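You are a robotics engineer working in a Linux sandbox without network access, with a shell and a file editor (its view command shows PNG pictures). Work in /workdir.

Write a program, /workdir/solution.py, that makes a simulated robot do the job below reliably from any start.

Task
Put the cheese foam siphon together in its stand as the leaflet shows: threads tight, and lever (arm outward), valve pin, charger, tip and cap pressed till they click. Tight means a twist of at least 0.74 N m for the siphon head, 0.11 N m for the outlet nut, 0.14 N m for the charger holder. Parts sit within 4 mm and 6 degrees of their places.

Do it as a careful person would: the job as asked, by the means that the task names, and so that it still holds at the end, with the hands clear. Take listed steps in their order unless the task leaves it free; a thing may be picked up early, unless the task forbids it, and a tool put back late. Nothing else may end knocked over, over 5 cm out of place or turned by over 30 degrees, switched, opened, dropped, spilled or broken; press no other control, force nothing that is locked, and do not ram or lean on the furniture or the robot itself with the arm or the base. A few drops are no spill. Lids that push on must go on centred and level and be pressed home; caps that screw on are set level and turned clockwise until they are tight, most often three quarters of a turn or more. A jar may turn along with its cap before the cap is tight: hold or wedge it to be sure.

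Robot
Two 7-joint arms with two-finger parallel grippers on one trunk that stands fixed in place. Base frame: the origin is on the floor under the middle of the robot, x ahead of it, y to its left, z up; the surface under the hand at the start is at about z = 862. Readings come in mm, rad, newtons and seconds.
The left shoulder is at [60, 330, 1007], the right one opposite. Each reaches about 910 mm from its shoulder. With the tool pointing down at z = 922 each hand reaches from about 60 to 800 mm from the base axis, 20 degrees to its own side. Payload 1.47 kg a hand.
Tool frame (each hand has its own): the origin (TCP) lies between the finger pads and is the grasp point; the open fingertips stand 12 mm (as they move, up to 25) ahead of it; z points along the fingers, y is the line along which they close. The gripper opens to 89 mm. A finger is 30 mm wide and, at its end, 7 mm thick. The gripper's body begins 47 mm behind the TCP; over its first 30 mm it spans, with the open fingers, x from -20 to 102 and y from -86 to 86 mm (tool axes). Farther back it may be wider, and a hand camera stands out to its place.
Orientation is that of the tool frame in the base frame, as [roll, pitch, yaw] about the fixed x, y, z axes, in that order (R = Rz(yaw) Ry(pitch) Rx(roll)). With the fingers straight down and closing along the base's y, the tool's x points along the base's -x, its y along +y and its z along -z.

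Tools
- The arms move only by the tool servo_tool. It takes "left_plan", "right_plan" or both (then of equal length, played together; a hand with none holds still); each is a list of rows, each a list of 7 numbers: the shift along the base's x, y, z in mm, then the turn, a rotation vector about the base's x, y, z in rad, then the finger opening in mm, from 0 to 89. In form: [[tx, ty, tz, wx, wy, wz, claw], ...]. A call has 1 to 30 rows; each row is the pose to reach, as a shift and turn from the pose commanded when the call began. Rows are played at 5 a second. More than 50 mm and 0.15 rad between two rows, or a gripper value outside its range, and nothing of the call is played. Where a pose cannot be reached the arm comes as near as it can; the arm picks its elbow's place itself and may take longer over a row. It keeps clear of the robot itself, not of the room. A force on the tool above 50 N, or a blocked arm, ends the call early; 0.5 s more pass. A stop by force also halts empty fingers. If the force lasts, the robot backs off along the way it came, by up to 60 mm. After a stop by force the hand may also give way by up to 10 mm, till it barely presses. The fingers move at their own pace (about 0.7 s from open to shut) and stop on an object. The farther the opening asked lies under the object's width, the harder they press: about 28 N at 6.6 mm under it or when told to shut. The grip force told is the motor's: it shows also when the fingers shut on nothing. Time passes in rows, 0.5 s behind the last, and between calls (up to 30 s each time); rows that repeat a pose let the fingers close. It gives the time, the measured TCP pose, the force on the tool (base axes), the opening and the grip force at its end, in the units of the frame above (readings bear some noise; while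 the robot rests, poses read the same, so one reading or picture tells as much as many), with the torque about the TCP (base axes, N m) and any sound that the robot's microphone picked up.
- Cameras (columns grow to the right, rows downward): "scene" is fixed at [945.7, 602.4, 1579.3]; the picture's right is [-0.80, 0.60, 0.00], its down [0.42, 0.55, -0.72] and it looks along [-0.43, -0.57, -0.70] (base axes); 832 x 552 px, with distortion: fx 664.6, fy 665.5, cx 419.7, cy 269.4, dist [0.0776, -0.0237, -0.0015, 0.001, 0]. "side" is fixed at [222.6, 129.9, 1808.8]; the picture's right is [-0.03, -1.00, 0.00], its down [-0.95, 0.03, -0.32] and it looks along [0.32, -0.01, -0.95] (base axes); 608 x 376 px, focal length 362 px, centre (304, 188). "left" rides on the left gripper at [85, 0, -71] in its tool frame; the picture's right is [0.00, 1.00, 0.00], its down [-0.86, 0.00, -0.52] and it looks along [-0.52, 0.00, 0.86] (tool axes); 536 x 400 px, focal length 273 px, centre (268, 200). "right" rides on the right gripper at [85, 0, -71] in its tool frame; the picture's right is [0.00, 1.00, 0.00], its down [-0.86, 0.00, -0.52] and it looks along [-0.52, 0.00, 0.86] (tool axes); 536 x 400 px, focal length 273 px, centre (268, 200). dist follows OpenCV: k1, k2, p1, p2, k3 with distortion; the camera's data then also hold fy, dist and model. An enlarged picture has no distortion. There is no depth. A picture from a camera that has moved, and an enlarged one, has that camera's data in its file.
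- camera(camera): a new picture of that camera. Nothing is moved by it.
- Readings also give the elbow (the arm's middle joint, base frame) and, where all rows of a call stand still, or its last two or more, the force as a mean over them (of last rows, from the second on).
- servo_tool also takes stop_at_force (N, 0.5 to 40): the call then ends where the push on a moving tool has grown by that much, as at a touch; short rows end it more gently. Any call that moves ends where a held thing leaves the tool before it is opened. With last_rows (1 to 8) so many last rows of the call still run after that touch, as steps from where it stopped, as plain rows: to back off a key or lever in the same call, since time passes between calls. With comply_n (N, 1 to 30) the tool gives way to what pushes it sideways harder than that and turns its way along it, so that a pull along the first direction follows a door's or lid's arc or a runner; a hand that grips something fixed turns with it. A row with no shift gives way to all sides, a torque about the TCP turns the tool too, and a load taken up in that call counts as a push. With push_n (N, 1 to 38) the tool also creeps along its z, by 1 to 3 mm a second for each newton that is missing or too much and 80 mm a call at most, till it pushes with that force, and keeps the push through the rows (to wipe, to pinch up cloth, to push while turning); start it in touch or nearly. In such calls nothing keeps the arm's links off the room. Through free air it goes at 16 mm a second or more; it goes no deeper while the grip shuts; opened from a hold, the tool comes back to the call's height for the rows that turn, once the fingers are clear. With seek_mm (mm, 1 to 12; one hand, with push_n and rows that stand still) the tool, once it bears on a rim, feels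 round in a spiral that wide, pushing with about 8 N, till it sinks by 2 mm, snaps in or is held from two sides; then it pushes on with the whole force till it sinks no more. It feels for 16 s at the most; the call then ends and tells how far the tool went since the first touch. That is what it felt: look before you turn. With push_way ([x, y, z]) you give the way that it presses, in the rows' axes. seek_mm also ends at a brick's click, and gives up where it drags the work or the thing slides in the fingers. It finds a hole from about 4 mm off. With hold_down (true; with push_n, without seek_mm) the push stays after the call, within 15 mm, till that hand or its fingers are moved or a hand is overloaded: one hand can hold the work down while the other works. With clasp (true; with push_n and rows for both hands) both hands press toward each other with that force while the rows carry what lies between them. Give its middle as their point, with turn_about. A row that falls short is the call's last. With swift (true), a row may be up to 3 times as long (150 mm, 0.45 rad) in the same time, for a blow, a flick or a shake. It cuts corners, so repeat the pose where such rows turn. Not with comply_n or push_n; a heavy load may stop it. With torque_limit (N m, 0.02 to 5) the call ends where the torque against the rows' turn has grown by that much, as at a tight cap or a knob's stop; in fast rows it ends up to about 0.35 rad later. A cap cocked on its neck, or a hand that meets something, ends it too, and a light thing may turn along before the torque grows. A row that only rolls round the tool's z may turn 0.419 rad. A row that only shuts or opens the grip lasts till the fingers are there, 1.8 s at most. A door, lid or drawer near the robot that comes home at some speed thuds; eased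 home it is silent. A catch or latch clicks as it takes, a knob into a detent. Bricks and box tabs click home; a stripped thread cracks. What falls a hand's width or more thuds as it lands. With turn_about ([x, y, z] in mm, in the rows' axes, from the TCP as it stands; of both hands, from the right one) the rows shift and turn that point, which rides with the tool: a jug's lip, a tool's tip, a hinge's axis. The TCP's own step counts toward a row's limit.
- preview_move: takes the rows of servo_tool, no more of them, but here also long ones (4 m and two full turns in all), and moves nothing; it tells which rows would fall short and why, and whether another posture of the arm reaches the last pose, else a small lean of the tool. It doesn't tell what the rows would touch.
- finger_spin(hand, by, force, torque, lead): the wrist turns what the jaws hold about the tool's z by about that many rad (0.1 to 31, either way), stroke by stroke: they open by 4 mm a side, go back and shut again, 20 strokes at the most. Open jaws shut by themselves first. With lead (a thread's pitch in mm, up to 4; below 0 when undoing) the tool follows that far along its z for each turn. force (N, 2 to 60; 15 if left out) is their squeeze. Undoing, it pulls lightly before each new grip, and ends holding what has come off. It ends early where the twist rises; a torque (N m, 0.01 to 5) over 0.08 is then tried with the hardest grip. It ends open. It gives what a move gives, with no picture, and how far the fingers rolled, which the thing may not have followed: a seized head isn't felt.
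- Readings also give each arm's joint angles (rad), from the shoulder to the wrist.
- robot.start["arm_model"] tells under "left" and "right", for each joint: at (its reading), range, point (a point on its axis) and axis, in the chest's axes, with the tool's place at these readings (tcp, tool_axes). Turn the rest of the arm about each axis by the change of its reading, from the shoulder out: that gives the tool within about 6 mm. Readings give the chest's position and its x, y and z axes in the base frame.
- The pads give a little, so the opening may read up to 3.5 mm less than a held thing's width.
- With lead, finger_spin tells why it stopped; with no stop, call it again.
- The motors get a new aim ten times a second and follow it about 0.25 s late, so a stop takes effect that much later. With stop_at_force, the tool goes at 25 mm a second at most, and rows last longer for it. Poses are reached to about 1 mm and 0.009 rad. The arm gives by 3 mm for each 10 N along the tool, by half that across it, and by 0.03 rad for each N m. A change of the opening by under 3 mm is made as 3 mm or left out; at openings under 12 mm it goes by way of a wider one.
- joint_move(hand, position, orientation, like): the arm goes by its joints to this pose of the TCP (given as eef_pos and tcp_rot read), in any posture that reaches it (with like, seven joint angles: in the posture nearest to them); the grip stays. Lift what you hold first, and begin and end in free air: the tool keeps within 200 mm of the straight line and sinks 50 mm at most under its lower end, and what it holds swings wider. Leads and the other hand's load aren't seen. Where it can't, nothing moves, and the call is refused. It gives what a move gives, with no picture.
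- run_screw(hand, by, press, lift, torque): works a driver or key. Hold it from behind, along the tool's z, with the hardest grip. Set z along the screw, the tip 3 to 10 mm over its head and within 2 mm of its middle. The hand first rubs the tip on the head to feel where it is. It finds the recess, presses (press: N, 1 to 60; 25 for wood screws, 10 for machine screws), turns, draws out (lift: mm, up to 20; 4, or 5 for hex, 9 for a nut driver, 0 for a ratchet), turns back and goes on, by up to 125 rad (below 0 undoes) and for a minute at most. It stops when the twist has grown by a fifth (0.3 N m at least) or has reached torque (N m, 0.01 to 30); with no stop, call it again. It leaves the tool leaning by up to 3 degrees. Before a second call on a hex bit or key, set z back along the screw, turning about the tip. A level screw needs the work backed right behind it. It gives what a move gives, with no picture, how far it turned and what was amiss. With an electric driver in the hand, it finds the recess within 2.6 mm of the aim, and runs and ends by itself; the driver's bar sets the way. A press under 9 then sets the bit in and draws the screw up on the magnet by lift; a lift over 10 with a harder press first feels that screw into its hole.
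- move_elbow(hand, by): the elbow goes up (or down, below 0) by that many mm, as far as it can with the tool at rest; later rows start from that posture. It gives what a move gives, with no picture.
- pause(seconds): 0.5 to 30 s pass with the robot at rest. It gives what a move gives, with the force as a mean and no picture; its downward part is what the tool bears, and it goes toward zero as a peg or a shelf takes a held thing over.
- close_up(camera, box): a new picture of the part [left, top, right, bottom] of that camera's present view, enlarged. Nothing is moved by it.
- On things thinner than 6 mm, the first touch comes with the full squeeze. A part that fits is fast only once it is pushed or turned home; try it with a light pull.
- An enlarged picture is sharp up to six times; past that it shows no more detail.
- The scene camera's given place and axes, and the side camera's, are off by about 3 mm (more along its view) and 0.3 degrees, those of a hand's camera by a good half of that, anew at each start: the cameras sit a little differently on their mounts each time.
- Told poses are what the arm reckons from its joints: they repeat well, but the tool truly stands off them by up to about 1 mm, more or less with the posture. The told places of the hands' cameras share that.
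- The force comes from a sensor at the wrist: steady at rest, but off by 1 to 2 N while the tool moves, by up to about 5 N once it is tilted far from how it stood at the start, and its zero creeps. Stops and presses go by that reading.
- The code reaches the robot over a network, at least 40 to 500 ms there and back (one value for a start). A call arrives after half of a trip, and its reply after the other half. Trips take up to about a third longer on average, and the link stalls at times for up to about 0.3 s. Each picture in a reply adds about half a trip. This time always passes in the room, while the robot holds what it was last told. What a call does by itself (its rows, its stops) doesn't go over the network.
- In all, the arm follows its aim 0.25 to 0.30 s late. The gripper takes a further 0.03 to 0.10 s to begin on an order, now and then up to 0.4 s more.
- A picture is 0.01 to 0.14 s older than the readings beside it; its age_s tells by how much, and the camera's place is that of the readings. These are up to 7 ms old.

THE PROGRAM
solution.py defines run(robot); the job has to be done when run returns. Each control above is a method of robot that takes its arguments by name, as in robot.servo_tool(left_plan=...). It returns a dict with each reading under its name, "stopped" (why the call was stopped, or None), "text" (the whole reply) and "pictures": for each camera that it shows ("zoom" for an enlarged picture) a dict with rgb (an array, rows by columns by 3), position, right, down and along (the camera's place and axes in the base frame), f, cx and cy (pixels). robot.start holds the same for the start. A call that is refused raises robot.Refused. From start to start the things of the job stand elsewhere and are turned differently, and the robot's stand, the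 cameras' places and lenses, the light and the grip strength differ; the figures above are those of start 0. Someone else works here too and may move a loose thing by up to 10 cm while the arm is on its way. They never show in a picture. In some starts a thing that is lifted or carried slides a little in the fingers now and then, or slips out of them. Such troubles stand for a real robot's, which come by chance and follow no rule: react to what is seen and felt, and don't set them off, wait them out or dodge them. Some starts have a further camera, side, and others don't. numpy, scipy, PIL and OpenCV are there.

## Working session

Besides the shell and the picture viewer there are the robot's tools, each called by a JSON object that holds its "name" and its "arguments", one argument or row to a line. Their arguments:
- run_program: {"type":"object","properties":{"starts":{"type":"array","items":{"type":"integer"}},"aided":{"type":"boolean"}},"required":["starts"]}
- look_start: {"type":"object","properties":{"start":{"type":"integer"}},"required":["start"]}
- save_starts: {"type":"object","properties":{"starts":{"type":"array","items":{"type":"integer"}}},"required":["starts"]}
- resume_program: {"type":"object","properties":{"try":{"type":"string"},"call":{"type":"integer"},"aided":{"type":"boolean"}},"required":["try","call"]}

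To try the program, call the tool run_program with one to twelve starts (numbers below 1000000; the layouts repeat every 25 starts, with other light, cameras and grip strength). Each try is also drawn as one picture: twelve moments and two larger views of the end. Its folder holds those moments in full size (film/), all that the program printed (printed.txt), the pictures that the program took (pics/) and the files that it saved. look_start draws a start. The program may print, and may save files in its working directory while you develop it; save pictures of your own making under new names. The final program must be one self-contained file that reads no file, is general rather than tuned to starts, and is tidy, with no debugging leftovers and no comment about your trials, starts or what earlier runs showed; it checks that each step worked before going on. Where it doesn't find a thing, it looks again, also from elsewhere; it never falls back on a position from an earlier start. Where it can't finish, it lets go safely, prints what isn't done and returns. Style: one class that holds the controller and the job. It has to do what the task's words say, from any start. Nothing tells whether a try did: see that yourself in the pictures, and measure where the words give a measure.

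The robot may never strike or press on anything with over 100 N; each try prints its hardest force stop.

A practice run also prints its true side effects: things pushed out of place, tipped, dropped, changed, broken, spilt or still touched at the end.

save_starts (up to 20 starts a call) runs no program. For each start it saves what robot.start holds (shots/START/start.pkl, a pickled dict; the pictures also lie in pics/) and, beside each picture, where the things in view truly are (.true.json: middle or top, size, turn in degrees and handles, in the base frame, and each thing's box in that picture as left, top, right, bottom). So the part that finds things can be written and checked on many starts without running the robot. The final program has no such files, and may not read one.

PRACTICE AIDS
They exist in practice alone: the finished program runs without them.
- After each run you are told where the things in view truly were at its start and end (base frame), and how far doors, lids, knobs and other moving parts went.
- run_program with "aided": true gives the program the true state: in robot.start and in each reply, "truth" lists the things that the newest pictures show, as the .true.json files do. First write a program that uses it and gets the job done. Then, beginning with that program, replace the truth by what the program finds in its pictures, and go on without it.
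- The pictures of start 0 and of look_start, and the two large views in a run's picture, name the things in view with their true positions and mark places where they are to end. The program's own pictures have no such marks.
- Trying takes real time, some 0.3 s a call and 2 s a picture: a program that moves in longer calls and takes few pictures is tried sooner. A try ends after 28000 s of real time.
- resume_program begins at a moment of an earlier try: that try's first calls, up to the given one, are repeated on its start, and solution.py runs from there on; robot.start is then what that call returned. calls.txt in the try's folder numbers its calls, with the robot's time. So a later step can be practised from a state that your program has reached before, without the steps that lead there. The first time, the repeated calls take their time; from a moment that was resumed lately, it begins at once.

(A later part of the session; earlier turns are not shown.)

```bash
cd /workdir; cat src/0_head.py src/1_init.py
```

```text
"""Puts the cheese foam siphon together in its stand.

Units are mm, rad and newtons. A pose is a 4 x 4 matrix, in the base frame unless said otherwise.
A part's own frame has its origin in the middle of its foot, with z up as it sits in the siphon.
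"""
import heapq
import itertools
import operator
import re

import cv2
import numpy as np
from scipy.spatial.distance import cdist
from scipy.spatial.transform import Rotation

X, Y, Z = np.eye(3)
HANDS = ("left", "right")
OTHER = {"left": "right", "right": "left"}
WORTH, SCORE = operator.itemgetter("worth"), operator.itemgetter("score")

# The arm's links with all joints at zero; the left arm counts every other joint the other way round.
UPPER_ARM = np.array([52.5, 0, 293.0])
FOREARM = np.array([-77.5, 0, 342.5])
WRIST = np.array([-76.0, 0, 246.8])
JOINT_SIGNS = {"left": np.array([-1, 1, -1, 1, -1, 1, -1]), "right": np.ones(7)}
JOINT_SPARE = np.array([(0.1, -0.1), (0.1, -0.1), (0.1, -0.1), (0.9, -0.3), (0.1, -0.1), (0.6, -0.4), (0.1, -0.1)])

MAT_Z = 862.0
TABLE_Z = 850.0
MAT_HALF = np.array([187.5, 330.0])
LEAFLET_LEAN = 0.52
STAND_RADIUS = 60
FINGER_WIDTH = 30

# Turned shapes: (radius, height, colour of the face that begins there), from the foot's middle outward.
PROFILES = {
    "stand": [(0, 0, "steel"), (59.7, 0, "steel"), (59.7, 7.1, "steel"), (58.6, 8.9, "steel"), (36.6, 8.9, "steel"),
              (36.6, 38, "steel"), (33.6, 38, "steel"), (32.2, 36.4, "steel"), (32.2, 9.5, "steel"), (0, 9.5, None)],
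    "bottle": [(0, 0, None), (25, 0, None), (30.85, 4.8, "mirror"), (30.85, 112.4, None), (21.85, 128.3, None),
               (21.85, 145.2, "steel"), (18.75, 145.2, "hollow"), (18.75, 20, "steel"), (0, 20, None)],
    "sieve": [(0, 0, None), (15, 0, "white"), (17.6, 3, "white"), (17.6, 14, "white"), (21.5, 14, "white"),
              (21.5, 18, "white"), (15, 18, "steel"), (15, 3.1, "steel"), (0, 3.1, None)],
    "gasket": [(10.4, 0, "red"), (13, 0, "red"), (14.5, 1.5, "red"), (14.5, 6, "red"), (21.4, 6, "red"),
               (21.4, 10, "red"), (10.4, 10, "red"), (10.4, 0, None)],
    "head": [(0, 15, "steel"), (22.5, 15, "steel"), (22.5, 0, "steel"), (28.8, 0, "steel"), (29.05, 4.2, "black"),
             (29.05, 23.9, "steel"), (28.95, 28.9, "steel"), (26.93, 32, "steel"), (0, 32, None)],
    "outlet": [(0, 0, None), (7.95, 0, "steel"), (7.95, 11.4, "steel"), (7.45, 11.9, "steel"), (5.3, 11.9, "steel"),
               (4.5, 11.2, "steel"), (4.5, 0, "steel"), (0, 0, None)],
    "inlet": [(0, 0, None), (9.85, 0, "steel"), (9.85, 11.4, "steel"), (9.27, 11.9, "steel"), (5.6, 11.9, "steel"),
              (4.8, 11.2, "steel"), (4.8, 0, "steel"), (0, 0, None)],
    "peg": [(0, 0, None), (3, 0, "steel"), (3, 6, "steel"), (2, 7, "steel"), (0, 7, None)],
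    "lever": [(0, 8, "black"), (3.9, 8, "black"), (3.9, 0, "black"), (7, 0, "black"), (7, 9.1, "black"),
              (6, 10.1, "black"), (0, 10.1, None)],
    "stub": [(0, 0, "black"), (4, 0, "black"), (4, 6.5, None)],
    "bend": [(4, 0, "black"), (4, 3, None)],
    "arm": [(0, 0, "black"), (4, 0, "black"), (4, 19, None)],
    "pin": [(0, 0, "brass"), (2.8, 0, "brass"), (3.85, 1, "brass"), (3.85, 4, None), (3.85, 5.9, "brass"),
            (3.85, 24.1, None), (3.85, 26, "brass"), (3.85, 29, "brass"), (2.8, 30, "brass"), (0, 30, None)],
    "nut": [(0, 33, "black"), (8.9, 33, "black"), (8.9, 0, "black"), (11.6, 0, "black"), (11.6, 34.1, "black"),
            (10.6, 36, "black"), (4.8, 36, "black"), (4.8, 43, "black"), (3.8, 44, "black"), (0, 44, None)],
    "charger": [(0, 0, "blue"), (3.1, 0, "blue"), (4.1, 0.9, "blue"), (4.1, 12.7, "blue"), (7.8, 20, "blue"),
                (8.9, 25, "blue"), (8.9, 56.8, "blue"), (6.8, 62.9, "blue"), (0, 65.2, None)],
    "holder": [(0, 70, "black"), (11.5, 70, "black"), (11.5, 0, "steel"), (13.5, 0, "steel"),
               (13.5, 44.1, "black"), (13.8, 72, "steel"), (13.3, 74.3, "steel"), (11, 77, "steel"), (0, 77, None)],
    "tip": [(0, 8, None), (5.3, 8, None), (5.3, 0.8, None), (6.1, 0, "white"), (9.5, 0, "white"), (9.5, 16, "white"),
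            (6, 22, "white"), (5, 31, "white"), (4, 33, "white"), (0, 33, None)],
    "cap": [(0, 10, None), (5.8, 10, None), (5.8, 0, "yellow"), (9, 0, "yellow"), (9, 15, "yellow"),
            (7, 18, "yellow"), (0, 18, None)],
    "siphon": [(0, 0, None), (60, 0, None), (60, 9, None), (31, 9, None), (31, 250, None), (0, 250, None)],
    "post": [(0, 0, None), (7.5, 0, "blue"), (7.5, 19, "blue"), (3, 19, "blue"), (3, 27, "blue"), (0, 27, None)],
}
OUTLET = np.array([-17.0, 0, 32])
INLET = np.array([15.0, 0, 32])
PEG = np.array([-3.0, -21, 32])
ARM_END = np.array([28.1, 0, -18.1])
ARM_SLANT = -0.335
OFF_THE_ARM = np.array([5.3, 0, -15.1])

# Things that are more than one turned shape: (profile, where its foot is, its turn about y).
COMPOUNDS = {
    "head": [("head", (0, 0, 0), 0), ("outlet", OUTLET, 0), ("inlet", INLET, 0), ("peg", PEG, 0)],
    "bosses": [("outlet", OUTLET, 0), ("inlet", INLET, 0), ("peg", PEG, 0)],
    "lever": [("lever", (0, 0, 0), 0), ("stub", (8.5, 0, 6), 1.66), ("bend", (20.2, 0, 3.2), -0.96),
              ("arm", ARM_END, ARM_SLANT)],
    "tower": [("stand", (0, 0, 0), 0), ("bottle", (0, 0, 8), 0)],
    "block": [("post", (60, 6, 4), 0)],
    "leaflet": [],
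}
# Square shapes: (lowest corner, highest corner, colour).
BOXES = {
    "block": [((-85, -29, 0), (85, 29, 4), "blue"), ((-85, -16, 4), (25, 28, 14), "blue")],
    "leaflet": [((0, -210, 1), (3, 210, 305), "paper")],
}
# Colours against the mat's, as logarithms of lightness, green and warmth: (usual value, usual spread).
SHADES = np.float32([(1 / 3, 1 / 3, 1 / 3), (-0.5, 1, -0.5), (1, 0, -1)])
COLOURS = {
    "steel": ((-0.5, -0.10, 0.0), (2.0, 0.06, 0.2)), "white": ((0.3, -0.09, 0.04), (1.0, 0.055, 0.15)),
    "black": ((-1.6, -0.07, -0.02), (1.0, 0.075, 0.25)), "red": ((-0.7, -0.56, 1.08), (1.5, 0.35, 0.7)),
    "brass": ((-0.8, 0.28, 1.05), (1.5, 0.35, 0.75)), "yellow": ((-0.4, 0.38, 1.4), (1.5, 0.45, 0.9)),
    "blue": ((-0.7, -0.08, -0.8), (1.5, 0.25, 0.5)), "paper": ((0.2, -0.07, 0.08), (1.2, 0.1, 0.25)),
    "mirror": ((-0.5, -0.10, 0.0), (2.0, 0.07, 0.2)), "hollow": ((-1.4, -0.06, 0.0), (1.1, 0.1, 0.25)),
}
# The edges of these things show less clearly than those of the others.
FAINT = ("stand", "tower", "bottle", "head", "pin", "nut", "holder", "block", "leaflet")
# Where a camera looks over the mat from: (along the mat's x, to the hand's own side, height).
OVERLOOKS = ((0, 165, 380), (110, 230, 320), (-100, 230, 320), (110, 0, 320), (-100, 0, 320))
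SURE, LIKELY, POSSIBLE = 0.8, 0.64, 0.44
SHOWN = 0.25
FACETS = 48
STANDING = ("stand", "bottle", "sieve", "gasket", "head", "cap", "block", "tower")
REVERSIBLE = ("sieve", "gasket")
PARTS = ("stand", "bottle", "sieve", "gasket", "head", "lever", "pin", "nut", "charger", "holder", "tip", "cap")
SEARCH_ORDER = ("stand", "block", "bottle", "head", "sieve", "gasket", "holder", "charger", "cap", "pin", "nut", "tip",
                "lever")

# Where a part is taken: (height of the spot on its axis, width there, how far the fingertips reach past the spot,
# how far the spot may lie off the pads' middle, the height that has to stay bare to set the part in).
# With no bare height, the lying part is taken by its two ends, only to be laid elsewhere.
# The second handle of a reversible part serves when it is upside down.
HANDLES = {
    "stand": [(26, 73.4, 11, 4, 10)], "bottle": [(85, 61.7, 12, 6, 45), (138, 43.7, 7, 7, 45)],
    "sieve": [(16, 43, 5, 9, 0), (12, 43, 8, 12, 99)], "gasket": [(8, 43, 5, 9, -8), (4, 43, 8, 12, 99)],
    "head": [(16, 58, 11, 4, -2)],
    "lever": [(5, 8, 4, 10, -99), (14, 8, 4, 7, 99), (5, 10.1, 6, 7, None), (23.3, 46.7, 5, 5, None),
              (5, 10.1, 4, 7, None), (5, 10.1, 4, 7, None)],
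    "pin": [(22, 7.7, 4, 8, 13.3), (15, 30, 4, 7, None)], "nut": [(26, 23.2, 8, 7, 13.5), (22, 44, 8, 7, None)],
    "charger": [(46, 17.8, 8, 7, 22), (28, 17.8, 8, 7, 22), (32.6, 65.2, 8, 7, None)],
    "holder": [(56, 27.4, 9, 7, 40), (28, 27.4, 9, 7, 40), (38.5, 77, 9, 7, None)],
    "tip": [(10.5, 19, 7, 7, 1.2), (16.5, 33, 7, 7, None)], "cap": [(10, 18, 6, 7, -4)],
}
# The axes of the lever's handles (arm twice, ring, end to end, the ring's two sides): (foot, turn about y).
LEVER_AXES = [(ARM_END, ARM_SLANT), (ARM_END, ARM_SLANT), ((0, 0, 0), 0), ((31.9, 0, -16.8), -0.983),
              ((0, 6, 0), 0), ((0, -6, 0), 0)]
WIDTHS = {name: handles[0][1] for name, handles in HANDLES.items()}
# Where a part goes: (the part that bears it, its place and turn on that, how deep the two engage).
SEATS = {
    "bottle": ("stand", 8 * Z, 0, 30), "sieve": ("bottle", 131 * Z, 0, 14), "gasket": ("sieve", 12 * Z, 0, 6),
    "head": ("bottle", 133 * Z, 0, 19), "lever": ("head", PEG, -np.pi / 2, 7), "pin": ("head", OUTLET, 0, 12),
    "nut": ("head", OUTLET, 0, 30), "charger": ("head", INLET, 0, 12), "holder": ("head", INLET, 0, 65),
    "tip": ("nut", 36 * Z, 0, 8), "cap": ("tip", 23 * Z, 0, 10),
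}
SQUASHED = {"gasket": 28}
CLICKING = ("lever", "pin", "charger", "tip", "cap")
EASY_REACH = 520
EASY_PICK = 6.0
STROKE = -3.6
CROWN = {"head": 14, "nut": 20, "holder": 54}
TIGHT = {"head": 0.74, "nut": 0.11, "holder": 0.14}


def unit(v):
    return v / (np.linalg.norm(v, axis=-1, keepdims=True) + 1e-12)


def dot(a, b):
    return np.sum(a * b, axis=-1)


def size(v):
    return np.linalg.norm(v, axis=-1)


def heading(azimuth, elevation=0.0):
    azimuth, elevation = np.broadcast_arrays(azimuth, elevation)
    return np.stack([np.cos(azimuth) * np.cos(elevation), np.sin(azimuth) * np.cos(elevation), np.sin(elevation)], -1)


def bearing(v):
    return np.arctan2(v[..., 1], v[..., 0])


def wrap(angle):
    return (angle + np.pi) % (2 * np.pi) - np.pi


def circle(count):
    return np.arange(count) * 2 * np.pi / count


def grid(*axes):
    return [a.ravel() for a in np.meshgrid(*axes, indexing="ij")]


def evenly(weights, count):
    """Indices of so many samples, spread by their weights."""
    shares = np.sort(np.arange(count) * 0.618034 % 1)
    return np.searchsorted(np.cumsum(weights), shares * weights.sum())[:count * (len(weights) > 0)]


def shift(*v):
    """The pose(s) of a plain shift, given as one vector or as x, y and z."""
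    v = np.asarray(v[0]) if len(v) == 1 else np.stack(np.broadcast_arrays(*v), -1)
    pose = np.tile(np.eye(4), v.shape[:-1] + (1, 1))
    pose[..., :3, 3] = v
    return pose


def turn(axis, angle=1.0):
    """The pose(s) of a plain turn by the rotation vector axis * angle."""
    vector = np.asarray(angle, float)[..., None] * axis
    pose = np.tile(np.eye(4), vector.shape[:-1] + (1, 1))
    pose[..., :3, :3] = Rotation.from_rotvec(vector.reshape(-1, 3)).as_matrix().reshape(vector.shape + (3,))
    return pose


def inverse(pose):
    return np.linalg.inv(pose)


def place(pose):
    return pose[..., :3, 3]


def axis(pose, i=2):
    return pose[..., :3, i]


def carry(pose, points):
    """Points given in the pose's frame, in the frame around it."""
    return points @ np.swapaxes(pose[..., :3, :3], -1, -2) + (place(pose)[..., None, :] if np.ndim(points) > 1
                                                             else place(pose))


def twist(start, end):
    """The rotation vector that turns one pose's axes into another's."""
    return Rotation.from_matrix((end @ inverse(start))[:3, :3]).as_rotvec()


def angles(pose):
    """Roll, pitch and yaw of a pose."""
    yaw = bearing(axis(pose, 0))
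    rest = turn(Z, -yaw) @ pose
    return [float(np.arctan2(-rest[1, 2], rest[1, 1])), float(np.arctan2(-rest[2, 0], rest[0, 0])), float(yaw)]


def tip_ahead(opening):
    """How far the fingertips stand ahead of the TCP at this opening."""
    return np.sqrt(55.0 ** 2 - (opening / 2 - 9) ** 2) - 30.0


def lifted(tool):
    """The tool's pose once it has lifted what it has gripped."""
    return shift(60 * unit(2 * Z - axis(tool))) @ tool


def upside_down(name, within):
    """Whether a part with this pose in the tool frame is gripped from its foot."""
    return name in REVERSIBLE and within[2, 2] > 0.8


def hand_boxes(opening):
    """Boxes round the half of the hand on the tool's +y side, as (lowest corner, highest corner)."""
    y, z = opening / 2, tip_ahead(opening)
    return np.array([
        [(-15.5, y, z - 38), (15.5, y + 6.5, z)], [(-8.5, y, z - 45), (8.5, y + 13, z - 11.5)],
        [(-14, y + 1, z - 52), (14, y + 22, z - 38)], [(-14, y + 2, z - 75), (14, y + 38, z - 52)],
        [(-12, 0, -98), (12, y + 46, -48)], [(-26, 0, -82), (26, 57, -44)], [(-42, 0, -165), (42, 62, -78)],
        [(-62, 0, -124), (-35, 22, -74)], [(67, 0, -106), (114, 17, -55)], [(38, 0, -135), (85, 10, -80)]])


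def box_distance(points, boxes):
    """Signed distance of each point (rows) to each box (columns)."""
    gap = np.maximum(boxes[:, 0] - points[:, None], points[:, None] - boxes[:, 1])
    return size(np.maximum(gap, 0)) + np.minimum(gap.max(-1), 0)


def box_corners(boxes):
    return np.array([corner for box in boxes for corner in itertools.product(*zip(box[0], box[1]))], float)


def boxes_cut(points, eye, boxes):
    """Whether the line from each point to the eye passes through one of the boxes."""
    way = (eye - points + 1e-9)[:, None, None]
    reach = (boxes - points[:, None, None]) / way
    enter, leave = reach.min(2).max(-1), reach.max(2).min(-1)
    return (np.maximum(enter, 0.002) < np.minimum(leave, 1)).any(1)


def profile_cut(points, eye, profile):
    """Whether the line from each point to the eye passes through a face of the turned shape."""
    corners = np.array([corner[:2] for corner in profile], float)
    sides = np.diff(corners, axis=0)
    outward, upward = (unit(sides)[:, ::-1] * (1, -1)).T
    start, way = points[:, None], unit(eye - points)[:, None]
    level = outward * corners[:-1, 0] + upward * (corners[:-1, 1] - start[..., 2])
    a = outward ** 2 * dot(way[..., :2], way[..., :2]) - (upward * way[..., 2]) ** 2 + 1e-12
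    b = outward ** 2 * dot(start[..., :2], way[..., :2]) + upward * way[..., 2] * level
    c = outward ** 2 * dot(start[..., :2], start[..., :2]) - level ** 2
    far = (np.multiply.outer((1, -1), np.sqrt(np.maximum(b ** 2 - a * c, 0))) - b) / a
    hits = start + far[..., None] * way
    off = np.stack([size(hits[..., :2]), hits[..., 2]], -1) - corners[:-1]
    on_face = size(off - np.clip(dot(off, sides) / dot(sides, sides), 0, 1)[..., None] * sides) < 0.01
    return (on_face & (far > 0)).any((0, 2))


def displaced(pose, middle, change):
    """The pose after a shift (first three numbers) and a turn (last three) about a point of its own."""
    pivot = carry(pose, middle)
    return shift(pivot + change[:3]) @ turn(change[3:]) @ shift(-pivot) @ pose


class SiphonAssembler:
    """The controller of both arms and their cameras, and the job itself."""

    def __init__(self, robot):
        self.robot = robot
        self.state = dict(robot.start)
        model = robot.start["arm_model"]
        self.shoulder = {h: np.add(robot.start["chest position"], model[h]["point"][0]) for h in HANDS}
        self.limits = {h: np.array(model[h]["range"]) for h in HANDS}
        self.claw = {h: 89.0 for h in HANDS}
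        self.aimed = {h: place(self.tool(h)) for h in HANDS}
        self.held = {h: None for h in HANDS}      # (part, its pose in the tool frame)
        self.gripped = {}                         # the opening with which each hand took its part
        self.poses = {}                           # of the things that are not in a hand
        self.lost = {}                            # where to look first for parts that slipped or weren't seen
        self.unclear = []                         # spots where a part didn't show in the hand's own shade
        self.built = []                           # the parts that sit in the siphon
        self.done = []                            # those of them that are fast and checked
        self.misses = []                          # tool poses where a grip has failed
        self.clicks = 0
        self.mat = None
        self.site = None                          # where the stand is to be
        self.lane = []                            # points on its way there, while it isn't there yet
        self.lenses = dict(robot.start["pictures"])
        self.mount = {h: inverse(self.tool(h)) @ self.camera_pose(self.lenses[h]) for h in HANDS}
        self.mount_error = {h: np.zeros(3) for h in HANDS}
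        self.mat_colour = {}
        self.cache = {}

    # ------------------------------------------------------------------ readings and plain moves

    def command(self, control, **arguments):
        reply = getattr(self.robot, control)(**arguments)
        self.state.update(reply)
        self.clicks += bool(re.search("heard:.*(snap|click)", reply["text"]))
        return reply

    def tool(self, hand):
        pose = shift(self.state[hand + "_eef_pos"])
        pose[:3, :3] = Rotation.from_euler("xyz", self.state[hand + "_tcp_rot"]).as_matrix()
        return pose

    def joints(self, hand):
        return np.array(self.state[hand + "_joint angles"])

    def opening(self, hand):
        return float(np.clip(self.state[hand + "_gripper_width"], 0, 89))

    def force(self, hand):
        return np.array(self.state[hand + "_contact_force"])

    def nudge(self, hand, by=(0, 0, 0), rotation=(0, 0, 0), claw=None, pace=30.0, swing=0.14, rest=0, **options):
        """Shift and turn the tool along a straight line, by pace mm and swing rad a row at most."""
        if claw is not None:
            self.claw[hand] = float(np.clip(claw, 0, 89))
        count = int(np.clip(np.ceil(max(size(by) / pace, size(rotation) / swing)), 1, 30 - rest))
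        rows = [[float(v) for v in np.r_[by, rotation] * min(i + 1, count) / count] + [self.claw[hand]]
                for i in range(count + rest)]
        reply = self.command("servo_tool", **{hand + "_plan": rows}, **options)
        self.aimed[hand] = place(self.tool(hand)) if reply["stopped"] else self.aimed[hand] + by
        return reply

    def slide(self, hand, goal, **options):
        now = self.tool(hand)
        return self.nudge(hand, place(goal) - place(now), twist(now, goal), **options)
```

```bash
cd /workdir; cat src/6_take.py src/9_run.py
```

```text
    # ------------------------------------------------------------------ taking and setting down

    def grips(self, name, pose):
        """The ways to take a thing at this pose: tool poses, widths, costs, and kinds (below 0: can't set it in)."""
        found = []
        pitch, side, share, spin = grid(np.arange(-11, 13), np.arange(-2, 3), (1, 0.6), circle(36))
        lean = pitch * np.pi / 12
        for handle, (height, width, deepest, aside, bare) in enumerate(HANDLES[name]):
            foot, slant = LEVER_AXES[handle] if name == "lever" else (0 * Z, 0)
            shaft = pose @ shift(foot) @ turn(Y, slant) @ shift(height * Z)
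            upright = shaft[2, 2]
            if bare is None:
                shaft = shaft @ turn(Z, bearing(shaft[2])) @ turn(X, np.pi / 2)
            level = 0 if abs(shaft[2, 2]) > 0.95 else bearing(shaft[2])
            offset = np.choose(side + 2, (-12.5, -aside, 0, aside, 12.5))
            frames = shaft @ turn(Z, level + spin) @ turn(Y, lean) @ turn(X, np.pi) @ shift(offset, 0, 0)
            corners = carry(frames, np.array([(x, y * (width / 2 + 9), 0) for x in (-15.5, 15.5) for y in (-1, 1)]))
            ground = np.maximum(self.floor(corners), self.block_top(corners, -1))
            room = (corners[..., 2] - ground - 0.7).min(-1) / np.maximum(-frames[:, 2, 2], 0.01)
            depth = np.minimum(room, deepest) * share
            tools = frames @ shift(0, 0, depth - tip_ahead(width))
            lowest = height - depth * np.cos(lean) - offset * np.sin(lean) - 16 * abs(np.sin(lean))
            cost = 2 * (1 - depth / deepest) + 0.15 * abs(side) ** 3 + np.maximum(2.5 - depth, 0)
            usable = (depth > 1.2) & (frames[:, 2, 2] < 0.01)
            setting = ((bare is not None and lowest >= bare) & (abs(side) < 2) & (depth > 0.35 * deepest)
                       & (abs(pitch) < 8))
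            if bare is None:
                usable &= (abs(upright) < 0.5) & (abs(np.cos(spin)) > 0.85) & (abs(pitch) < 8)
                cost += 2 + 3 * abs(np.sin(spin))
            elif name == "bottle":
                usable &= lowest > 124 if handle else abs(pitch) > 3
                cost += handle * (1 + 9 * (upright < 0.5))
            elif name == "lever":
                setting &= (side * pitch > 0) & (abs(pitch) > 4) & (abs(np.sin(2 * (level + spin))) < 0.6)
                cost += 0.5 * np.minimum(abs(abs(pitch) - 6), 3) + (side * pitch <= 0)
            elif name in STANDING:
                cost += 1.5 * abs(lean) * max(upright, 0)
            if name in REVERSIBLE:
                usable &= (abs(pitch) > 9) == handle
            if name == "lever" and usable.any():
                usable[usable] = self.hand_clearance(tools[usable], width + 3, self.balls_at(name, pose)) > 0
            for failed in self.misses:
                cost += 3 * (size(place(tools - failed)) < 8) * (np.sum((tools * failed)[:, :3, :3], (1, 2)) > 2.8)
            found.append((tools, width + 0 * cost, np.where(usable, cost, np.inf),
                          np.where(setting, 1, -1) * (120 * handle + 5 * (pitch + 11) + side + 3)))
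        return [np.concatenate(column) for column in zip(*found)]

    def seat(self, name):
        parent, spot, angle, _ = SEATS[name]
        return self.poses[parent] @ shift(spot) @ turn(Z, angle)

    def ways_in(self, name, within):
        """Routes that bring a part, held so, down onto its seat and leave it, and the options to rate them with."""
        seat = self.seat(name)
        pivot = shift(place(self.poses["head"] if name == "lever" else seat))
        spins = pivot @ turn(Z, circle(24)) @ inverse(pivot) @ self.seated(name, seat)
        lowest = shift(OFF_THE_ARM * (name == "lever")) @ inverse(within)
        routes = spins[:, None] @ [shift(0, 0, SEATS[name][3] + 40) @ inverse(within), lowest, lowest @ shift(-45 * Z)]
        beneath = [other for other in self.built if size(place(self.poses[other] - seat)[:2]) < 5]
        return routes, {"opening": WIDTHS[name] + 8, "room": 0.5, "ignore": (name, SEATS[name][0], *beneath),
                        "grasp": (name, WIDTHS[name], 0)}

    def gaps(self, spots, name, pose):
        """How far each spot (rows) is from each ball (columns) of a thing, seen from above, and the balls' heights."""
        balls = self.balls_at(name, pose)
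        return size(spots[:, None, :2] - balls[:, :2]) - balls[:, 3], balls[:, 2] - MAT_Z

    def spans(self, spots):
        """How far the spots are from the nearer and from the farther shoulder."""
        return np.sort([size((spots - self.shoulder[hand])[:, :2]) for hand in HANDS], 0)

    def free_spots(self, name):
        """A few roomy spots for a thing within easy reach, and their costs."""
        reach = min(self.extent(name)[1], 45)
        spots = self.mat_spots(15, -55)
        things = [thing for thing in {**self.poses, "siphon": shift(self.site)}.items() if thing[0] != name]
        things += [("stand", shift(point)) for point in self.lane[1::2]]
        gaps, heights = (np.hstack(column) for column in zip(*(self.gaps(spots, *thing) for thing in things)))
        near, far = self.spans(spots)
        costs = (4 * np.exp((reach - gaps) / (15 + 0.4 * np.minimum(heights, 140))).max(1)
                 + 20 * (gaps.min(1) < reach + 8)
                 + (np.maximum(far - 600, 0) + abs(np.clip(near, 330, 520) - near)) / 80)
        chosen = []
        for i in np.argsort(costs):
            if len(chosen) < 5 and all(size(spots[i] - spots[chosen]) > 55):
                chosen.append(i)
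        return spots[chosen], costs[chosen]

    def ways_down(self, name, within):
        """Routes that lay a thing, held so, on a free spot of the mat, and the options to rate them with."""
        spots, costs = self.free_spots(name)
        sides = within if name == "lever" else within @ turn(Z, bearing(within[1]) + np.array([0.5, -0.5]) * np.pi)
        rests = self.rests(name, True)[-1:] if upside_down(name, within) else self.rests(name)[::24]
        level = np.array(rests) @ inverse(sides)
        lying, tilts = list(level), [0, 0]
        for tool in level[level[:, 2, 2] > -0.5]:       # too flat for the hand: the thing is left to topple
            tilts.append(np.arccos(max(-tool[2, 2], -1)) - 0.9)
            tool = displaced(tool, carry(within, self.extent(name)[0]),
                             np.r_[0, 0, 0, tilts[-1] * unit(np.cross(Z, axis(tool) + 0.001 * axis(tool, 0)))])
            lying.append(shift(-self.bottom(name, tool @ within) * Z) @ tool)
        spot, spin, way = grid(range(len(spots)), circle(12), range(len(lying)))
        tools = shift(spots[spot]) @ turn(Z, spin) @ np.array(lying)[way]
        return shift(0, 0, (50, 0)) @ tools[:, None], {
            "costs": costs[spot] + 6 * np.array(tilts)[way] + 3 * (way > 1), "opening": WIDTHS[name] + 11, "room": 2,
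            "ignore": (name,)}

    def plan_pick(self, name, onward):
        """The best way to take a loose thing, counting the onward routes: (cost, hand, grip, gap to the fingers)."""
        pose = self.poses[name]
        tools, widths, costs, kinds = self.grips(name, pose)
        allowed = np.isfinite(costs) & ((kinds > 0) | (onward == self.ways_down))
        best, later = (np.inf, None, None, None), {}
        for (gap, room, extra), width, hand in itertools.product(((16, 1.5, 0), (7, 0.5, 1.5), (6, -2.5, 9)),
                                                                 np.unique(widths), HANDS):
            chosen = np.flatnonzero(allowed & (widths == width) & (costs + extra < best[0]))
            if not len(chosen):
                continue
            routes, opening = tools[chosen, None] @ shift(0, 0, (-55, 0, -20, 0)), min(width + gap, 89)
            routes[:, 1] = lifted(routes[:, 1])
            for cost, i, _ in self.foresee(hand, routes, {name} - {"lever"}, costs=costs[chosen] + extra,
                                           opening=opening, room=room, grasp=(name, width)):
                if cost > best[0]:
                    break
                key = hand, kinds[chosen[i]]
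                if key not in later:
                    ways, options = onward(name, inverse(tools[chosen[i]]) @ pose)
                    later[key] = self.effort(hand, ways, **options)
                if cost + later[key] < best[0]:
                    best = cost + later[key], hand, chosen[i], gap
        return best

    def close_in(self, hand, goal, claw):
        """Ease the open hand to the goal and, if it gets there, close the fingers so far."""
        for back, pace in ((25, 5), (3, 5), (0, 1.5)):
            if self.slide(hand, goal @ shift(0, 0, -back), pace=pace, stop_at_force=6)["stopped"]:
                break
        if size(place(self.tool(hand) - goal)) < 3:
            self.nudge(hand, claw=claw)

    def take_up(self, hand, name):
        """Note that the hand has gripped a part."""
        self.held[hand] = name, inverse(self.tool(hand)) @ self.poses.pop(name)
        self.gripped[hand] = self.opening(hand)

    def pick(self, name, hand, index, gap):
        """Take a loose part by the planned grip; tells whether the hand has it."""
        tools, widths, _, _ = self.grips(name, self.poses[name])
        goal, width = tools[index], widths[index]
        self.park(OTHER[hand])
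        if (not self.set_jaws(hand, min(width + gap, 89))
                or self.reach(hand, (goal @ shift(0, 0, (-55, 0)))[None], ignore=(name,), room=-6) is None):
            self.misses.append(goal)
            return False
        shaded = any(size(self.middle(name) - spot) < 5 for spot in self.unclear)
        if not self.look_again(hand, name, self.poses[name]) and not shaded:
            self.unclear.append(self.middle(name))
            self.lost[name] = self.poses.pop(name)
            return False
        tools, _, costs, _ = self.grips(name, self.poses[name])
        if size(place(tools[index] - goal)) > 12 or size(twist(goal, tools[index])) > 0.35 or costs[index] > 99:
            return False
        goal = tools[index]
        claw = SQUASHED.get(name, 0)
        if claw and upside_down(name, inverse(goal) @ self.poses[name]):
            claw = FINGER_WIDTH + 2         # leaves room for the other hand's fingers
        self.close_in(hand, goal, claw)
        if abs(self.opening(hand) - (claw or width) + 1) > 3:
            self.misses.append(goal)
            self.nudge(hand, claw=width + gap)
            self.nudge(hand, -55 * axis(goal))
            self.lost[name] = self.poses.pop(name)
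            return False
        self.take_up(hand, name)
        self.nudge(hand, 14 * Z if name == "stand" else place(lifted(goal) - goal), pace=10)
        return self.holds(hand)

    def holds(self, hand):
        """Whether the hand still has its part as it took it; one that has slipped is set free and forgotten."""
        if self.held[hand] and (self.opening(hand) < self.gripped[hand] - 4 or self.state[hand + "_grasp_force"] < 1):
            (name, within), self.held[hand] = self.held[hand], None
            print(f"The {name} has slipped from the fingers.")
            pose = self.tool(hand) @ within
            self.lost[name] = shift((MAT_Z - self.bottom(name, pose)) * Z) @ pose
            self.nudge(hand, claw=self.gripped[hand] + 8)
            self.nudge(hand, -45 * axis(self.tool(hand)), pace=15)
        return bool(self.held[hand])

    def let_go(self, hand, back=45, slip=(0, 0, 0)):
        """Stop pushing, open the fingers a little, slip them off that way if one is given, and draw the hand back."""
        if size(place(self.tool(hand)) - self.aimed[hand]) > 2:
            self.nudge(hand, place(self.tool(hand)) - self.aimed[hand], pace=4)
        tool, width = self.tool(hand), self.opening(hand)
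        if self.held[hand]:
            name, within = self.held[hand]
            self.poses[name], self.held[hand], width = tool @ within, None, max(width, WIDTHS[name])
        if np.any(slip):
            self.nudge(hand, claw=width + 6)
            self.nudge(hand, slip, pace=4, stop_at_force=4)
        self.nudge(hand, claw=width + 11)
        self.nudge(hand, -back * axis(tool), pace=15)

    def put_down(self, hand):
        """Lay what the hand holds on a free spot, turned so that it is easy to take again; tells whether it did."""
        name, within = self.held[hand]
        routes, options = self.ways_down(name, within)
        self.park(OTHER[hand])
        if name == PARTS[len(self.built)]:
            costs = np.full(len(routes), np.inf)
            for _, index, _ in list({plan[1]: plan for plan in self.rank(hand, routes, **options)}.values())[:16]:
                self.poses[name] = routes[index, -1] @ within
                costs[index] = min(self.plan_pick(name, self.ways_in)[0], 50)
                del self.poses[name]
                if costs[index] < EASY_PICK / 2:
                    break
            options["costs"] = costs
        index = self.reach(hand, routes, **options)
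        if index is None:
            return False
        self.slide(hand, shift(8 * Z) @ routes[index, -1], pace=5, stop_at_force=4)
        self.slide(hand, shift(-3 * Z) @ routes[index, -1], pace=1.5, stop_at_force=3)
        self.let_go(hand)
        self.poses[name] = routes[index, -1] @ within
        toppling = min(size(rest[2, :3] - self.poses[name][2, :3]) for rest in self.rests(name)) > 0.1
        if toppling and name in (*STANDING, "lever"):
            self.hunt([name])
        return True

    def turn_over(self, giver):
        """Pass a part that is held upside down to the other hand, high over the mat; returns the hand that has it."""
        (name, within), taker = self.held[giver], OTHER[giver]
        height, width, deepest, _, _ = HANDLES[name][0]
        crosswise = within @ shift(height * Z) @ turn(Z, bearing(within[1]))
        grips = crosswise @ turn(Z, circle(2)) @ turn(X, np.pi) @ shift(0, 0, 0.6 * deepest - tip_ahead(width))
        routes = grips[:, None] @ shift(0, 0, (-55, 0))
        spots, across = self.mat_spots(60, -115), np.sign(self.shoulder[taker][1]) * np.pi / 2
        spot, rise, spin, roll = grid(range(len(spots)), (130, 230), (-0.5, 0, 0.5), circle(4))
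        tools = shift(spots[spot] + np.outer(rise, Z)) @ turn(Z, across + spin) @ turn(Y, np.pi / 2) @ turn(Z, roll)
        tools, efforts = tools @ inverse(crosswise), np.full(len(tools), np.inf)
        takings = np.concatenate(tools[:, None, None] @ routes)
        for effort, index, _ in self.foresee(taker, takings, opening=width + 20, keep=len(takings))[::-1]:
            efforts[index // 2] = effort
        if not self.set_jaws(taker, width + 20) or self.reach(giver, tools, efforts + rise / 200) is None:
            return giver
        index = self.reach(taker, self.tool(giver) @ routes, room=-50)
        if index is None:
            return giver
        self.close_in(taker, self.tool(giver) @ grips[index], self.claw[giver])
        if abs(self.opening(taker) - self.gripped[giver]) > 4 or self.state[taker + "_grasp_force"] < 1:
            self.nudge(taker, claw=width + 20)
            self.nudge(taker, -55 * axis(self.tool(taker)))
            return giver
        self.let_go(giver)
        self.nudge(taker, claw=SQUASHED.get(name, 0))
        self.take_up(taker, name)
        return taker

    def relay(self, name):
        """Move a loose thing to a free spot, and set it right side up; tells whether it did."""
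        for _ in range(6):
            if any(self.held.values()) or not self.locate(name):
                return False
            _, hand, index, gap = self.plan_pick(name, self.ways_down)
            if hand is None:
                return False
            if self.pick(name, hand, index, gap) and upside_down(*self.held[hand]):
                hand = self.turn_over(hand)
            if self.holds(hand) and self.put_down(hand):
                return True
        return False

    def make_room(self, name):
        """Move the nearest loose part away from a thing; tells whether it did."""
        gaps = {other: self.gaps(self.middle(name)[None], other, self.poses[other])[0].min()
                for other in PARTS[1:] if other in self.poses and other not in (name, *self.built)}
        return any(self.relay(other) for other in sorted(gaps, key=gaps.get)
                   if gaps[other] < self.extent(name)[1] + (70 if other == "bottle" else 25))

    def fetch(self, name):
        """Get a part into a hand, by a grip that can set it in; returns the hand, or None."""
        moves = 0
        for _ in range(12):
            if any(self.held.values()) or not self.locate(name):
                return None
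            cost, hand, index, gap = self.plan_pick(name, self.ways_in)
            if moves < 4 and cost > EASY_PICK * (1 + moves):
                if not self.relay(name) and hand is None and self.locate(name):
                    self.make_room(name)
                moves += 1
                continue
            if hand is None:
                return None
            if name == "lever":
                self.face(hand, inverse(self.grips(name, self.poses[name])[0][index]) @ self.poses[name])
            if self.pick(name, hand, index, gap):
                return hand
        return None

    # ------------------------------------------------------------------ the job

    def choose_site(self):
        """Choose the stand's place: where it is, unless a hand can't work on the siphon from above there."""
        here = place(self.poses["stand"])
        spots = np.r_[[here], self.mat_spots(10, -50)]
        lanes = np.linspace(here, spots, 7)[1:]
        near, far = self.spans(spots)
        costs = (np.maximum(near - EASY_REACH, 0) / 8 + np.maximum(370 - near, 0) / 30 + np.maximum(far - 600, 0) / 50
                 + size(spots - here) / 250 + np.maximum(130 - self.mat_margin(spots), 0) / 40)
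        for name, pose in self.poses.items():
            gaps = np.array([self.gaps(points, name, pose)[0].min(1) - STAND_RADIUS for points in lanes])
            if name != "stand":
                costs += np.clip(1 - gaps[-1] / 50, 0, 1) + (gaps.min(0) < 8) * (0.5 if name in PARTS else 99)
        best = 0 if near[0] < EASY_REACH + 25 and far[0] < 720 else np.argmin(costs)
        self.site, self.lane = (spots[best], lanes[:, best]) if size(spots[best] - here) > 15 else (here, [])

    def in_the_way(self, name, margin):
        """Whether a part lies this near to the stand's lane, or would be hard to take from beside the siphon."""
        if len(self.lane) and self.gaps(self.lane, name, self.poses[name])[0].min() < STAND_RADIUS + margin:
            return True
        if name == "bottle":
            return False
        self.poses["siphon"] = shift(self.site)
        cost = self.plan_pick(name, self.ways_down)[0]
        del self.poses["siphon"]
        return cost > EASY_PICK and cost > self.plan_pick(name, self.ways_down)[0] + 2

    def move_stand(self):
        """Carry the heavy stand along its lane, just clear of the mat; tells whether there was room to try."""
        tools, _, costs, _ = self.grips("stand", self.poses["stand"])
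        way = self.site - place(self.poses["stand"])
        routes = shift(np.outer((0, 0, 0.33, 0.67, 1, 1), way)) @ tools[:, None] @ shift(0, 0, (-55, 0, 0, 0, 0, -45))
        plans = [(*plan, hand) for hand in HANDS
                 for plan in self.foresee(hand, routes, ("stand",), costs=costs, opening=89, room=3)[:1]]
        if not plans:
            return False
        _, index, _, hand = min(plans)
        if self.pick("stand", hand, index, 16):
            self.nudge(hand, (self.site - place(self.scene()["stand"])) * (X + Y), pace=5, stop_at_force=10)
            self.nudge(hand, -20 * Z, pace=1.5, stop_at_force=12)
            self.let_go(hand)
            if not self.examine("stand", shift(*place(self.poses["stand"])[:2], MAT_Z)):
                del self.poses["stand"]
        return True

    def prepare(self):
        """Find everything, and give the stand a clear place within reach; tells whether the work can begin."""
        if not self.find_mat([self.develop(camera, self.lenses[camera]) for camera in ("scene", *HANDS)]):
            return False
        self.find_leaflet()
        self.hunt(SEARCH_ORDER)
        for hand in HANDS:
            if self.locate("stand"):
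                self.park(OTHER[hand])
                self.calibrate(hand)
        margin = 8
        for attempt in range(8):
            if not self.locate("stand"):
                return False
            self.choose_site()
            for name in PARTS[1:]:
                if ((len(self.lane) or not attempt) and name in self.poses and self.locate(name)
                        and self.in_the_way(name, margin)):
                    self.relay(name)
            if not len(self.lane):
                break
            margin += 0 if self.move_stand() else 20
        self.built, self.done, self.lane = ["stand"], ["stand"], []
        return self.locate("stand")

    def fasten(self, name):
        """Make a part fast in the way that it needs; tells whether it is."""
        if name in TIGHT:
            return self.screw(name)
        return name not in CLICKING or (name != "lever" or self.point_lever()) and self.press(name)

    def install(self, name):
        """Fetch a part, set it in, make it fast and check it; tells whether all that worked."""
        for _ in range(6):
            if name not in self.built:
                hand = self.fetch(name)
                if hand is None and name in self.poses and self.look_elsewhere(name):
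                    continue
                if hand is None and (name in self.scene() or not self.fell_in(name)):
                    return False
                if hand and not self.set_in(hand):
                    continue
            fast = self.fasten(name)
            if name in self.built and self.sits(name) and fast:
                return True
        return False

    def withdraw(self):
        """Lay down or let go of what the hands still hold, and take them clear."""
        for hand in HANDS:
            if self.holds(hand):
                self.put_down(hand)
            elif self.opening(hand) > 3 and self.state[hand + "_grasp_force"] > 5:
                self.let_go(hand)
        for hand in HANDS:
            self.park(hand)

    def work(self):
        if self.prepare():
            self.done.extend(itertools.takewhile(self.install, PARTS[1:]))

    def run(self):
        for step in (self.work, self.withdraw):
            try:
                step()
            except (self.robot.Refused, LookupError, ValueError) as trouble:
                print("Broken off:", repr(trouble))
        missing = [name for name in PARTS[1:] if name not in self.done]
        print("Not fitted: " + ", ".join(missing) if missing else "The siphon is put together.")


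def run(robot):
    SiphonAssembler(robot).run()
```

```bash
cd /workdir; cat src/7_set.py; cat runs/047_start239/printed.txt | head -40; cat runs/047_start239/calls.txt | tail -8
```

```text
    # ------------------------------------------------------------------ setting parts in

    def adjust(self, sightings, priors):
        """The poses that suit all sightings at once, from priors (name: pose, spread); each view may be a bit off."""
        views = list({id(sighting["view"]) for sighting in sightings})
        count = 6 * len(priors) + 3 * len(views)
        normal, pull = np.eye(count), np.zeros(count)
        for sighting in sightings:
            name, view, seen = sighting["name"], sighting["view"], sighting["pose"]
            pose, spread = priors[name]
            points, pivot = carry(seen, sighting["points"]), self.middle(name, seen)
            levers = self.levers(view, points, sighting["normals"], pivot)
            misses = (sighting["targets"] - dot(self.project(view, points), sighting["normals"])
                      + levers @ np.r_[pivot - self.middle(name, pose), twist(pose, seen)])
            rows = np.zeros((len(points), count))
            rows[:, 6 * list(priors).index(name) + np.arange(6)] = levers @ spread
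            rows[:, 6 * len(priors) + 3 * views.index(id(view)) + np.arange(3)] = 0.8 * levers[:, :3]
            normal += rows.T * sighting["weights"] @ rows
            pull += rows.T * sighting["weights"] @ misses
        moves = np.linalg.solve(normal, pull)
        return {name: displaced(pose, self.extent(name)[0], spread @ moves[6 * i:6 * i + 6])
                for i, (name, (pose, spread)) in enumerate(priors.items())}

    def move_built(self, name, pose):
        """Note that this built part has the pose, and that the others have gone along."""
        change = pose @ inverse(self.poses[name])
        for other in self.built:
            self.poses[other] = change @ self.poses[other]

    def fit_turn(self, views, turns):
        """Find by which of these turns the bosses, with what sits on them, suit the views; tells whether they show."""
        head = self.poses.pop("head")
        group = {"bosses": head, **{name: self.poses[name] for name in self.built[5:]}}
        spread = np.diag([1.5, 1.5, 0.5, 0.002, 0.002, 0.1])
        fits = [[self.sight(view, {name: spin @ pose for name, pose in group.items()}, spread) for view in views]
                for spin in head @ turn(Z, turns) @ inverse(head)]
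        best = max(max(fits, key=lambda fit: sum(map(SCORE, fit))), key=SCORE)
        self.poses["head"] = head
        if best["score"] > 0.3:
            self.move_built("head", head @ turn(twist(head, best["pose"]) * Z))
        return best["score"] > 0.3

    def measure(self, name, pose, spread, views):
        """Fit the siphon and a part at about this pose to the views; returns the part's pose and how well both fit."""
        parent = SEATS[name][0]
        priors = {parent: (self.poses[parent], np.diag([2, 2, 1, 0.004, 0.004, 0.06 * (parent == "head")])),
                  name: (pose, spread)}
        scores = []
        for share in (1.0, 0.35, 0.0):
            built = {other: self.poses[other] for other in (parent, *self.built[-5:]) if other != name}
            self.shown_at(name, pose)
            pairs = [[self.sight(view, group, np.diag([0.6] * 3 + [0] * 3) + share * priors[first][1])
                      for first, group in ((parent, built), (name, {name: pose}))] for view in views]
            scores = [[sighting["score"] for sighting in pair] for pair in pairs]
            poses = self.adjust([sighting for pair in pairs for sighting in pair if sighting["score"] > SHOWN], priors)
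            self.move_built(parent, poses[parent])
            pose = poses[name]
        self.shown_at(name, pose)
        return pose, np.sort(scores, 0)[-2:].mean(0)

    def shown_at(self, name, pose):
        """Note the pose of a part, in a hand or not."""
        for hand, load in self.held.items():
            if load and load[0] == name:
                self.held[hand] = name, inverse(self.tool(hand)) @ pose
                return
        self.poses[name] = pose

    def observe(self, hand, name, point, radius, earlier):
        """A view of a part and its seat by this hand's camera, from another side than the earlier views; or None."""
        scene = self.scene()
        azimuth, elevation = grid(circle(18), (0.3, 0.55, 0.8))
        sides = 2.5 * sum(np.cos(azimuth - bearing(place(view["pose"]) - point)) ** 4 for view in earlier) + 0 * azimuth
        for i, eye in enumerate(point + 190 * heading(azimuth, elevation)):
            for thing in (name, SEATS[name][0]):
                points = carry(scene[thing], self.sketch(thing, scene[thing], eye)[0])
                points = points[np.argsort(size(points - point))[:30]]
                others = {other: scene[other] for other in (name, *self.built) if other != thing}
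                sides[i] += 3 * np.mean(self.hand_cut(points, eye, self.stance(OTHER[hand]))
                                        | self.hidden(points, eye, others))
            sides[i] += 0.7 * (self.mat_margin(point + (point - eye) * (point[2] - MAT_Z) / (eye[2] - point[2])) < 20)
        side, distance, roll, rise = grid(np.arange(len(sides)), (175, 235), circle(8), (0.05, 0.3))
        tools = self.aim(hand, point, azimuth[side], elevation[side], distance, roll, rise)
        self.set_jaws(hand, 89)
        if self.reach(hand, tools, sides[side] + distance / 100, room=14) is None:
            return None
        return self.shoot(hand, point, radius)

    def gather(self, hand, name, point, radius, views, count):
        """Add so many views by this hand's camera to the views."""
        for _ in range(count):
            view = self.observe(hand, name, point, radius, views)
            views = views + [view] * (view is not None)
        return views

    def offset(self, name, pose):
        """The shift and the turn that would bring a part from this pose onto its seat."""
        seat = self.seat(name)
        rotation = twist(pose, seat) if name == "lever" else np.cross(axis(pose), Z)
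        return place(seat) - place(pose), rotation

    def seated(self, name, pose):
        """A part's pose on its seat, turned about the upright as in this pose."""
        return shift(place(self.seat(name))) @ turn(Z, bearing(axis(pose, 0)))

    def steer(self, hand, off, **options):
        """Bring the held part in line with its seat, but for this shift."""
        name, within = self.held[hand]
        pose = self.tool(hand) @ within
        by, rotation = self.offset(name, pose)
        goal = displaced(pose, np.zeros(3), np.r_[by + off, rotation]) @ inverse(within)
        return self.slide(hand, goal, **options)

    def height(self, hand):
        """How far the held part is above its seat."""
        name, within = self.held[hand]
        return -self.offset(name, self.tool(hand) @ within)[0][2]

    def slips(self, hand):
        """Poses that the held part may have: as it was taken, slid down, or (the lever) rolled about its arm."""
        name, within = self.held[hand]
        pose = self.tool(hand) @ within
        sinks = np.arange(0, np.clip(self.height(hand) - SEATS[name][3], 1, 0.6 * self.extent(name)[1]), 5)
        if name != "lever":
            return shift(0, 0, -sinks) @ pose
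        sink, roll = grid(sinks[:2], sorted(0.12 * np.arange(-4, 5), key=abs))
        arm = shift(ARM_END) @ turn(Y, ARM_SLANT)
        return pose @ arm @ shift(0, 0, -sink) @ turn(Z, roll) @ inverse(arm)

    def measure_held(self, hand, views):
        """See how the held part sits in the fingers and over its seat; tells whether the siphon and the part show."""
        name, within = self.held[hand]
        narrowing = self.opening(hand) / WIDTHS[name] if name in SQUASHED else 1
        squash = inverse(within) @ np.diag([1, narrowing, 1, 1]) @ within
        axes = np.kron(np.eye(2), self.tool(hand)[:3, :3])
        spreads = [axes @ np.diag([2.5 * play, 1, 2.5 * play, 0.03, 0.1 * play, 0.03]) @ axes.T for play in (1, 3)]
        if SEATS[name][0] == "head" and views[1:]:
            self.fit_turn(views[1:], 0.22 * np.arange(-2, 3))
        starts = self.slips(hand) @ squash
        doubts = 0.05 * (np.arange(len(starts)) > 0)
        scores = [np.mean([self.sight(view, {name: start}, spreads[0])["score"] for view in views]) for start in starts]
        before, fits = self.poses, []
        for spread, i in itertools.product(spreads, np.argsort(doubts - scores)[:3]):
            self.poses = dict(before)
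            pose, fit = self.measure(name, starts[i], spread, views)
            fits.append({"worth": fit[1] - doubts[i] - 0.01 * len(fits), "fit": fit, "pose": pose, "poses": self.poses})
            if fit[1] > 0.45:
                break
        best = max(fits, key=WORTH)
        self.poses, shown = best["poses"], best["fit"] > (SHOWN, SHOWN + 0.1 * (name == "lever"))
        self.held[hand] = name, inverse(self.tool(hand)) @ best["pose"] @ inverse(squash) if shown[1] else within
        return shown

    def line_up(self, hand):
        """Bring the held part just over its seat, and see to it that it is in line; tells whether it is."""
        name, within = self.held[hand]
        depth = SEATS[name][3]
        by, rotation = self.offset(name, self.scene()[name])
        if size(by[:2]) > 12 or size(rotation) > 0.15:
            routes, options = self.ways_in(name, within)
            self.park(OTHER[hand])
            if name == "lever":
                routes, options["room"] = routes[:1], -2
            if self.reach(hand, routes, **options) is None:
                return False
        hover = 40 if name == "bottle" else 12
        if self.steer(hand, (depth + hover) * Z, pace=6, stop_at_force=5)["stopped"]:
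            self.nudge(hand, 8 * Z)
        if not self.holds(hand):
            return False
        point, radius = place(self.seat(name)) + (depth + hover - 2) * Z, max(WIDTHS[name] / 2 + hover + 6, 34)
        views = self.gather(OTHER[hand], name, point, radius, [self.shoot(hand, point, radius)], 2)
        siphon_shows, part_shows = self.measure_held(hand, views)
        if not siphon_shows:
            self.nudge(hand, 30 * Z)
            self.park(hand)
            self.find_siphon()
        elif part_shows and size(self.offset(name, self.scene()[name])[1]) < 0.15:
            return not self.steer(hand, (depth + 3) * Z, pace=4, stop_at_force=5)["stopped"] and self.holds(hand)
        return False

    def lower(self, hand):
        """Ease the held part into its seat, trying to each side if it meets the rim; tells whether it is in."""
        name = self.held[hand][0]
        end = 3.5 if name in ("sieve", "gasket") else 0
        for aside in 1.3 * np.r_[[0 * Z], heading(2 * circle(5))]:
            self.steer(hand, aside + self.height(hand) * Z, pace=1, stop_at_force=5)
            self.nudge(hand, (end - self.height(hand)) * Z, pace=1.3, stop_at_force=7 if name in CLICKING[1:] else 4)
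            if not self.holds(hand):
                break
            if self.height(hand) < np.clip(SEATS[name][3] - 2.5, end + 2, 10):
                return True
            self.nudge(hand, 4 * Z)
        return False

    def find_siphon(self):
        """Look for the stand anew; what is built has gone along with it."""
        name = "tower" if "bottle" in self.built else "stand"
        built = {part: self.poses.pop(part) for part in self.built}
        moved = shift(place(self.poses.pop(name) - built["stand"]) * (X + Y)) if self.hunt([name]) else np.eye(4)
        self.poses.update({part: moved @ pose for part, pose in built.items()})
        self.site = place(self.poses["stand"])

    def set_in(self, hand):
        """Set the held part into its seat and let it go; tells whether it is there, having fallen in or not."""
        name = self.held[hand][0]
        self.clicks = 0
        for _ in range(3):
            if self.line_up(hand) and self.lower(hand):
                if name in CLICKING[1:]:
                    self.nudge(hand, -(self.height(hand) + 4) * Z, pace=1, stop_at_force=25)
                self.let_go(hand, slip=self.seat(name)[:3, :3] @ OFF_THE_ARM * (name == "lever"))
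                self.poses[name] = self.seated(name, self.poses[name])
                self.built.append(name)
                return True
            self.nudge(hand, 10 * Z)
            if not self.holds(hand):
                self.nudge(hand, 30 * Z)
                return self.fell_in(name)
        self.nudge(hand, SEATS[name][3] * Z)
        self.put_down(hand)
        return False

    def sits(self, name):
        """See from two sides whether a built part is in its place; one that is gone gives None and is forgotten."""
        pose, (middle, reach) = self.poses[name], self.extent(name)
        hand = max(HANDS, key=lambda hand: size(place(self.tool(hand) - pose)))
        self.park(OTHER[hand])
        views = self.gather(hand, name, carry(pose, middle), max(reach + 12, 34), [], 2)
        spread = np.diag([1, 1, 3, 0.05, 0.05, 0.08])
        if name == "lever":
            pose = max(pose @ turn(Z, np.arange(-9, 10) * 0.14),
                       key=lambda guess: sum(self.sight(view, {name: guess}, spread)["score"] for view in views))
        seen, fit = self.measure(name, pose, spread, views)
        by, rotation = self.offset(name, seen)
        if fit[1] < SHOWN or by[2] > 2.6:
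            self.built.remove(name)
            del self.poses[name]
            return None
        self.poses[name] = self.seated(name, seen)
        return bool(size(by) < 3.5 and size(rotation) < 0.1)

    def fell_in(self, name):
        """See whether a part that is missing has fallen into its seat."""
        self.poses[name] = self.seat(name)
        self.built.append(name)
        return self.sits(name) is not None

Traceback (most recent call last):
  File "solution.py", line 2305, in run
    s=rebuild(robot,PARTS[:3])
  File "solution.py", line 2279, in rebuild
    s.built=list(built); s.done=list(built); s.site=place(s.poses['stand'])
                                                          ~~~~~~~^^^^^^^^^
KeyError: 'stand'
181 355.2 s servo_tool
182 357.1 s servo_tool
183 358.4 s servo_tool
184 359.8 s servo_tool
185 361.1 s servo_tool
186 361.2 s camera
187 361.5 s camera
188 361.7 s camera
```

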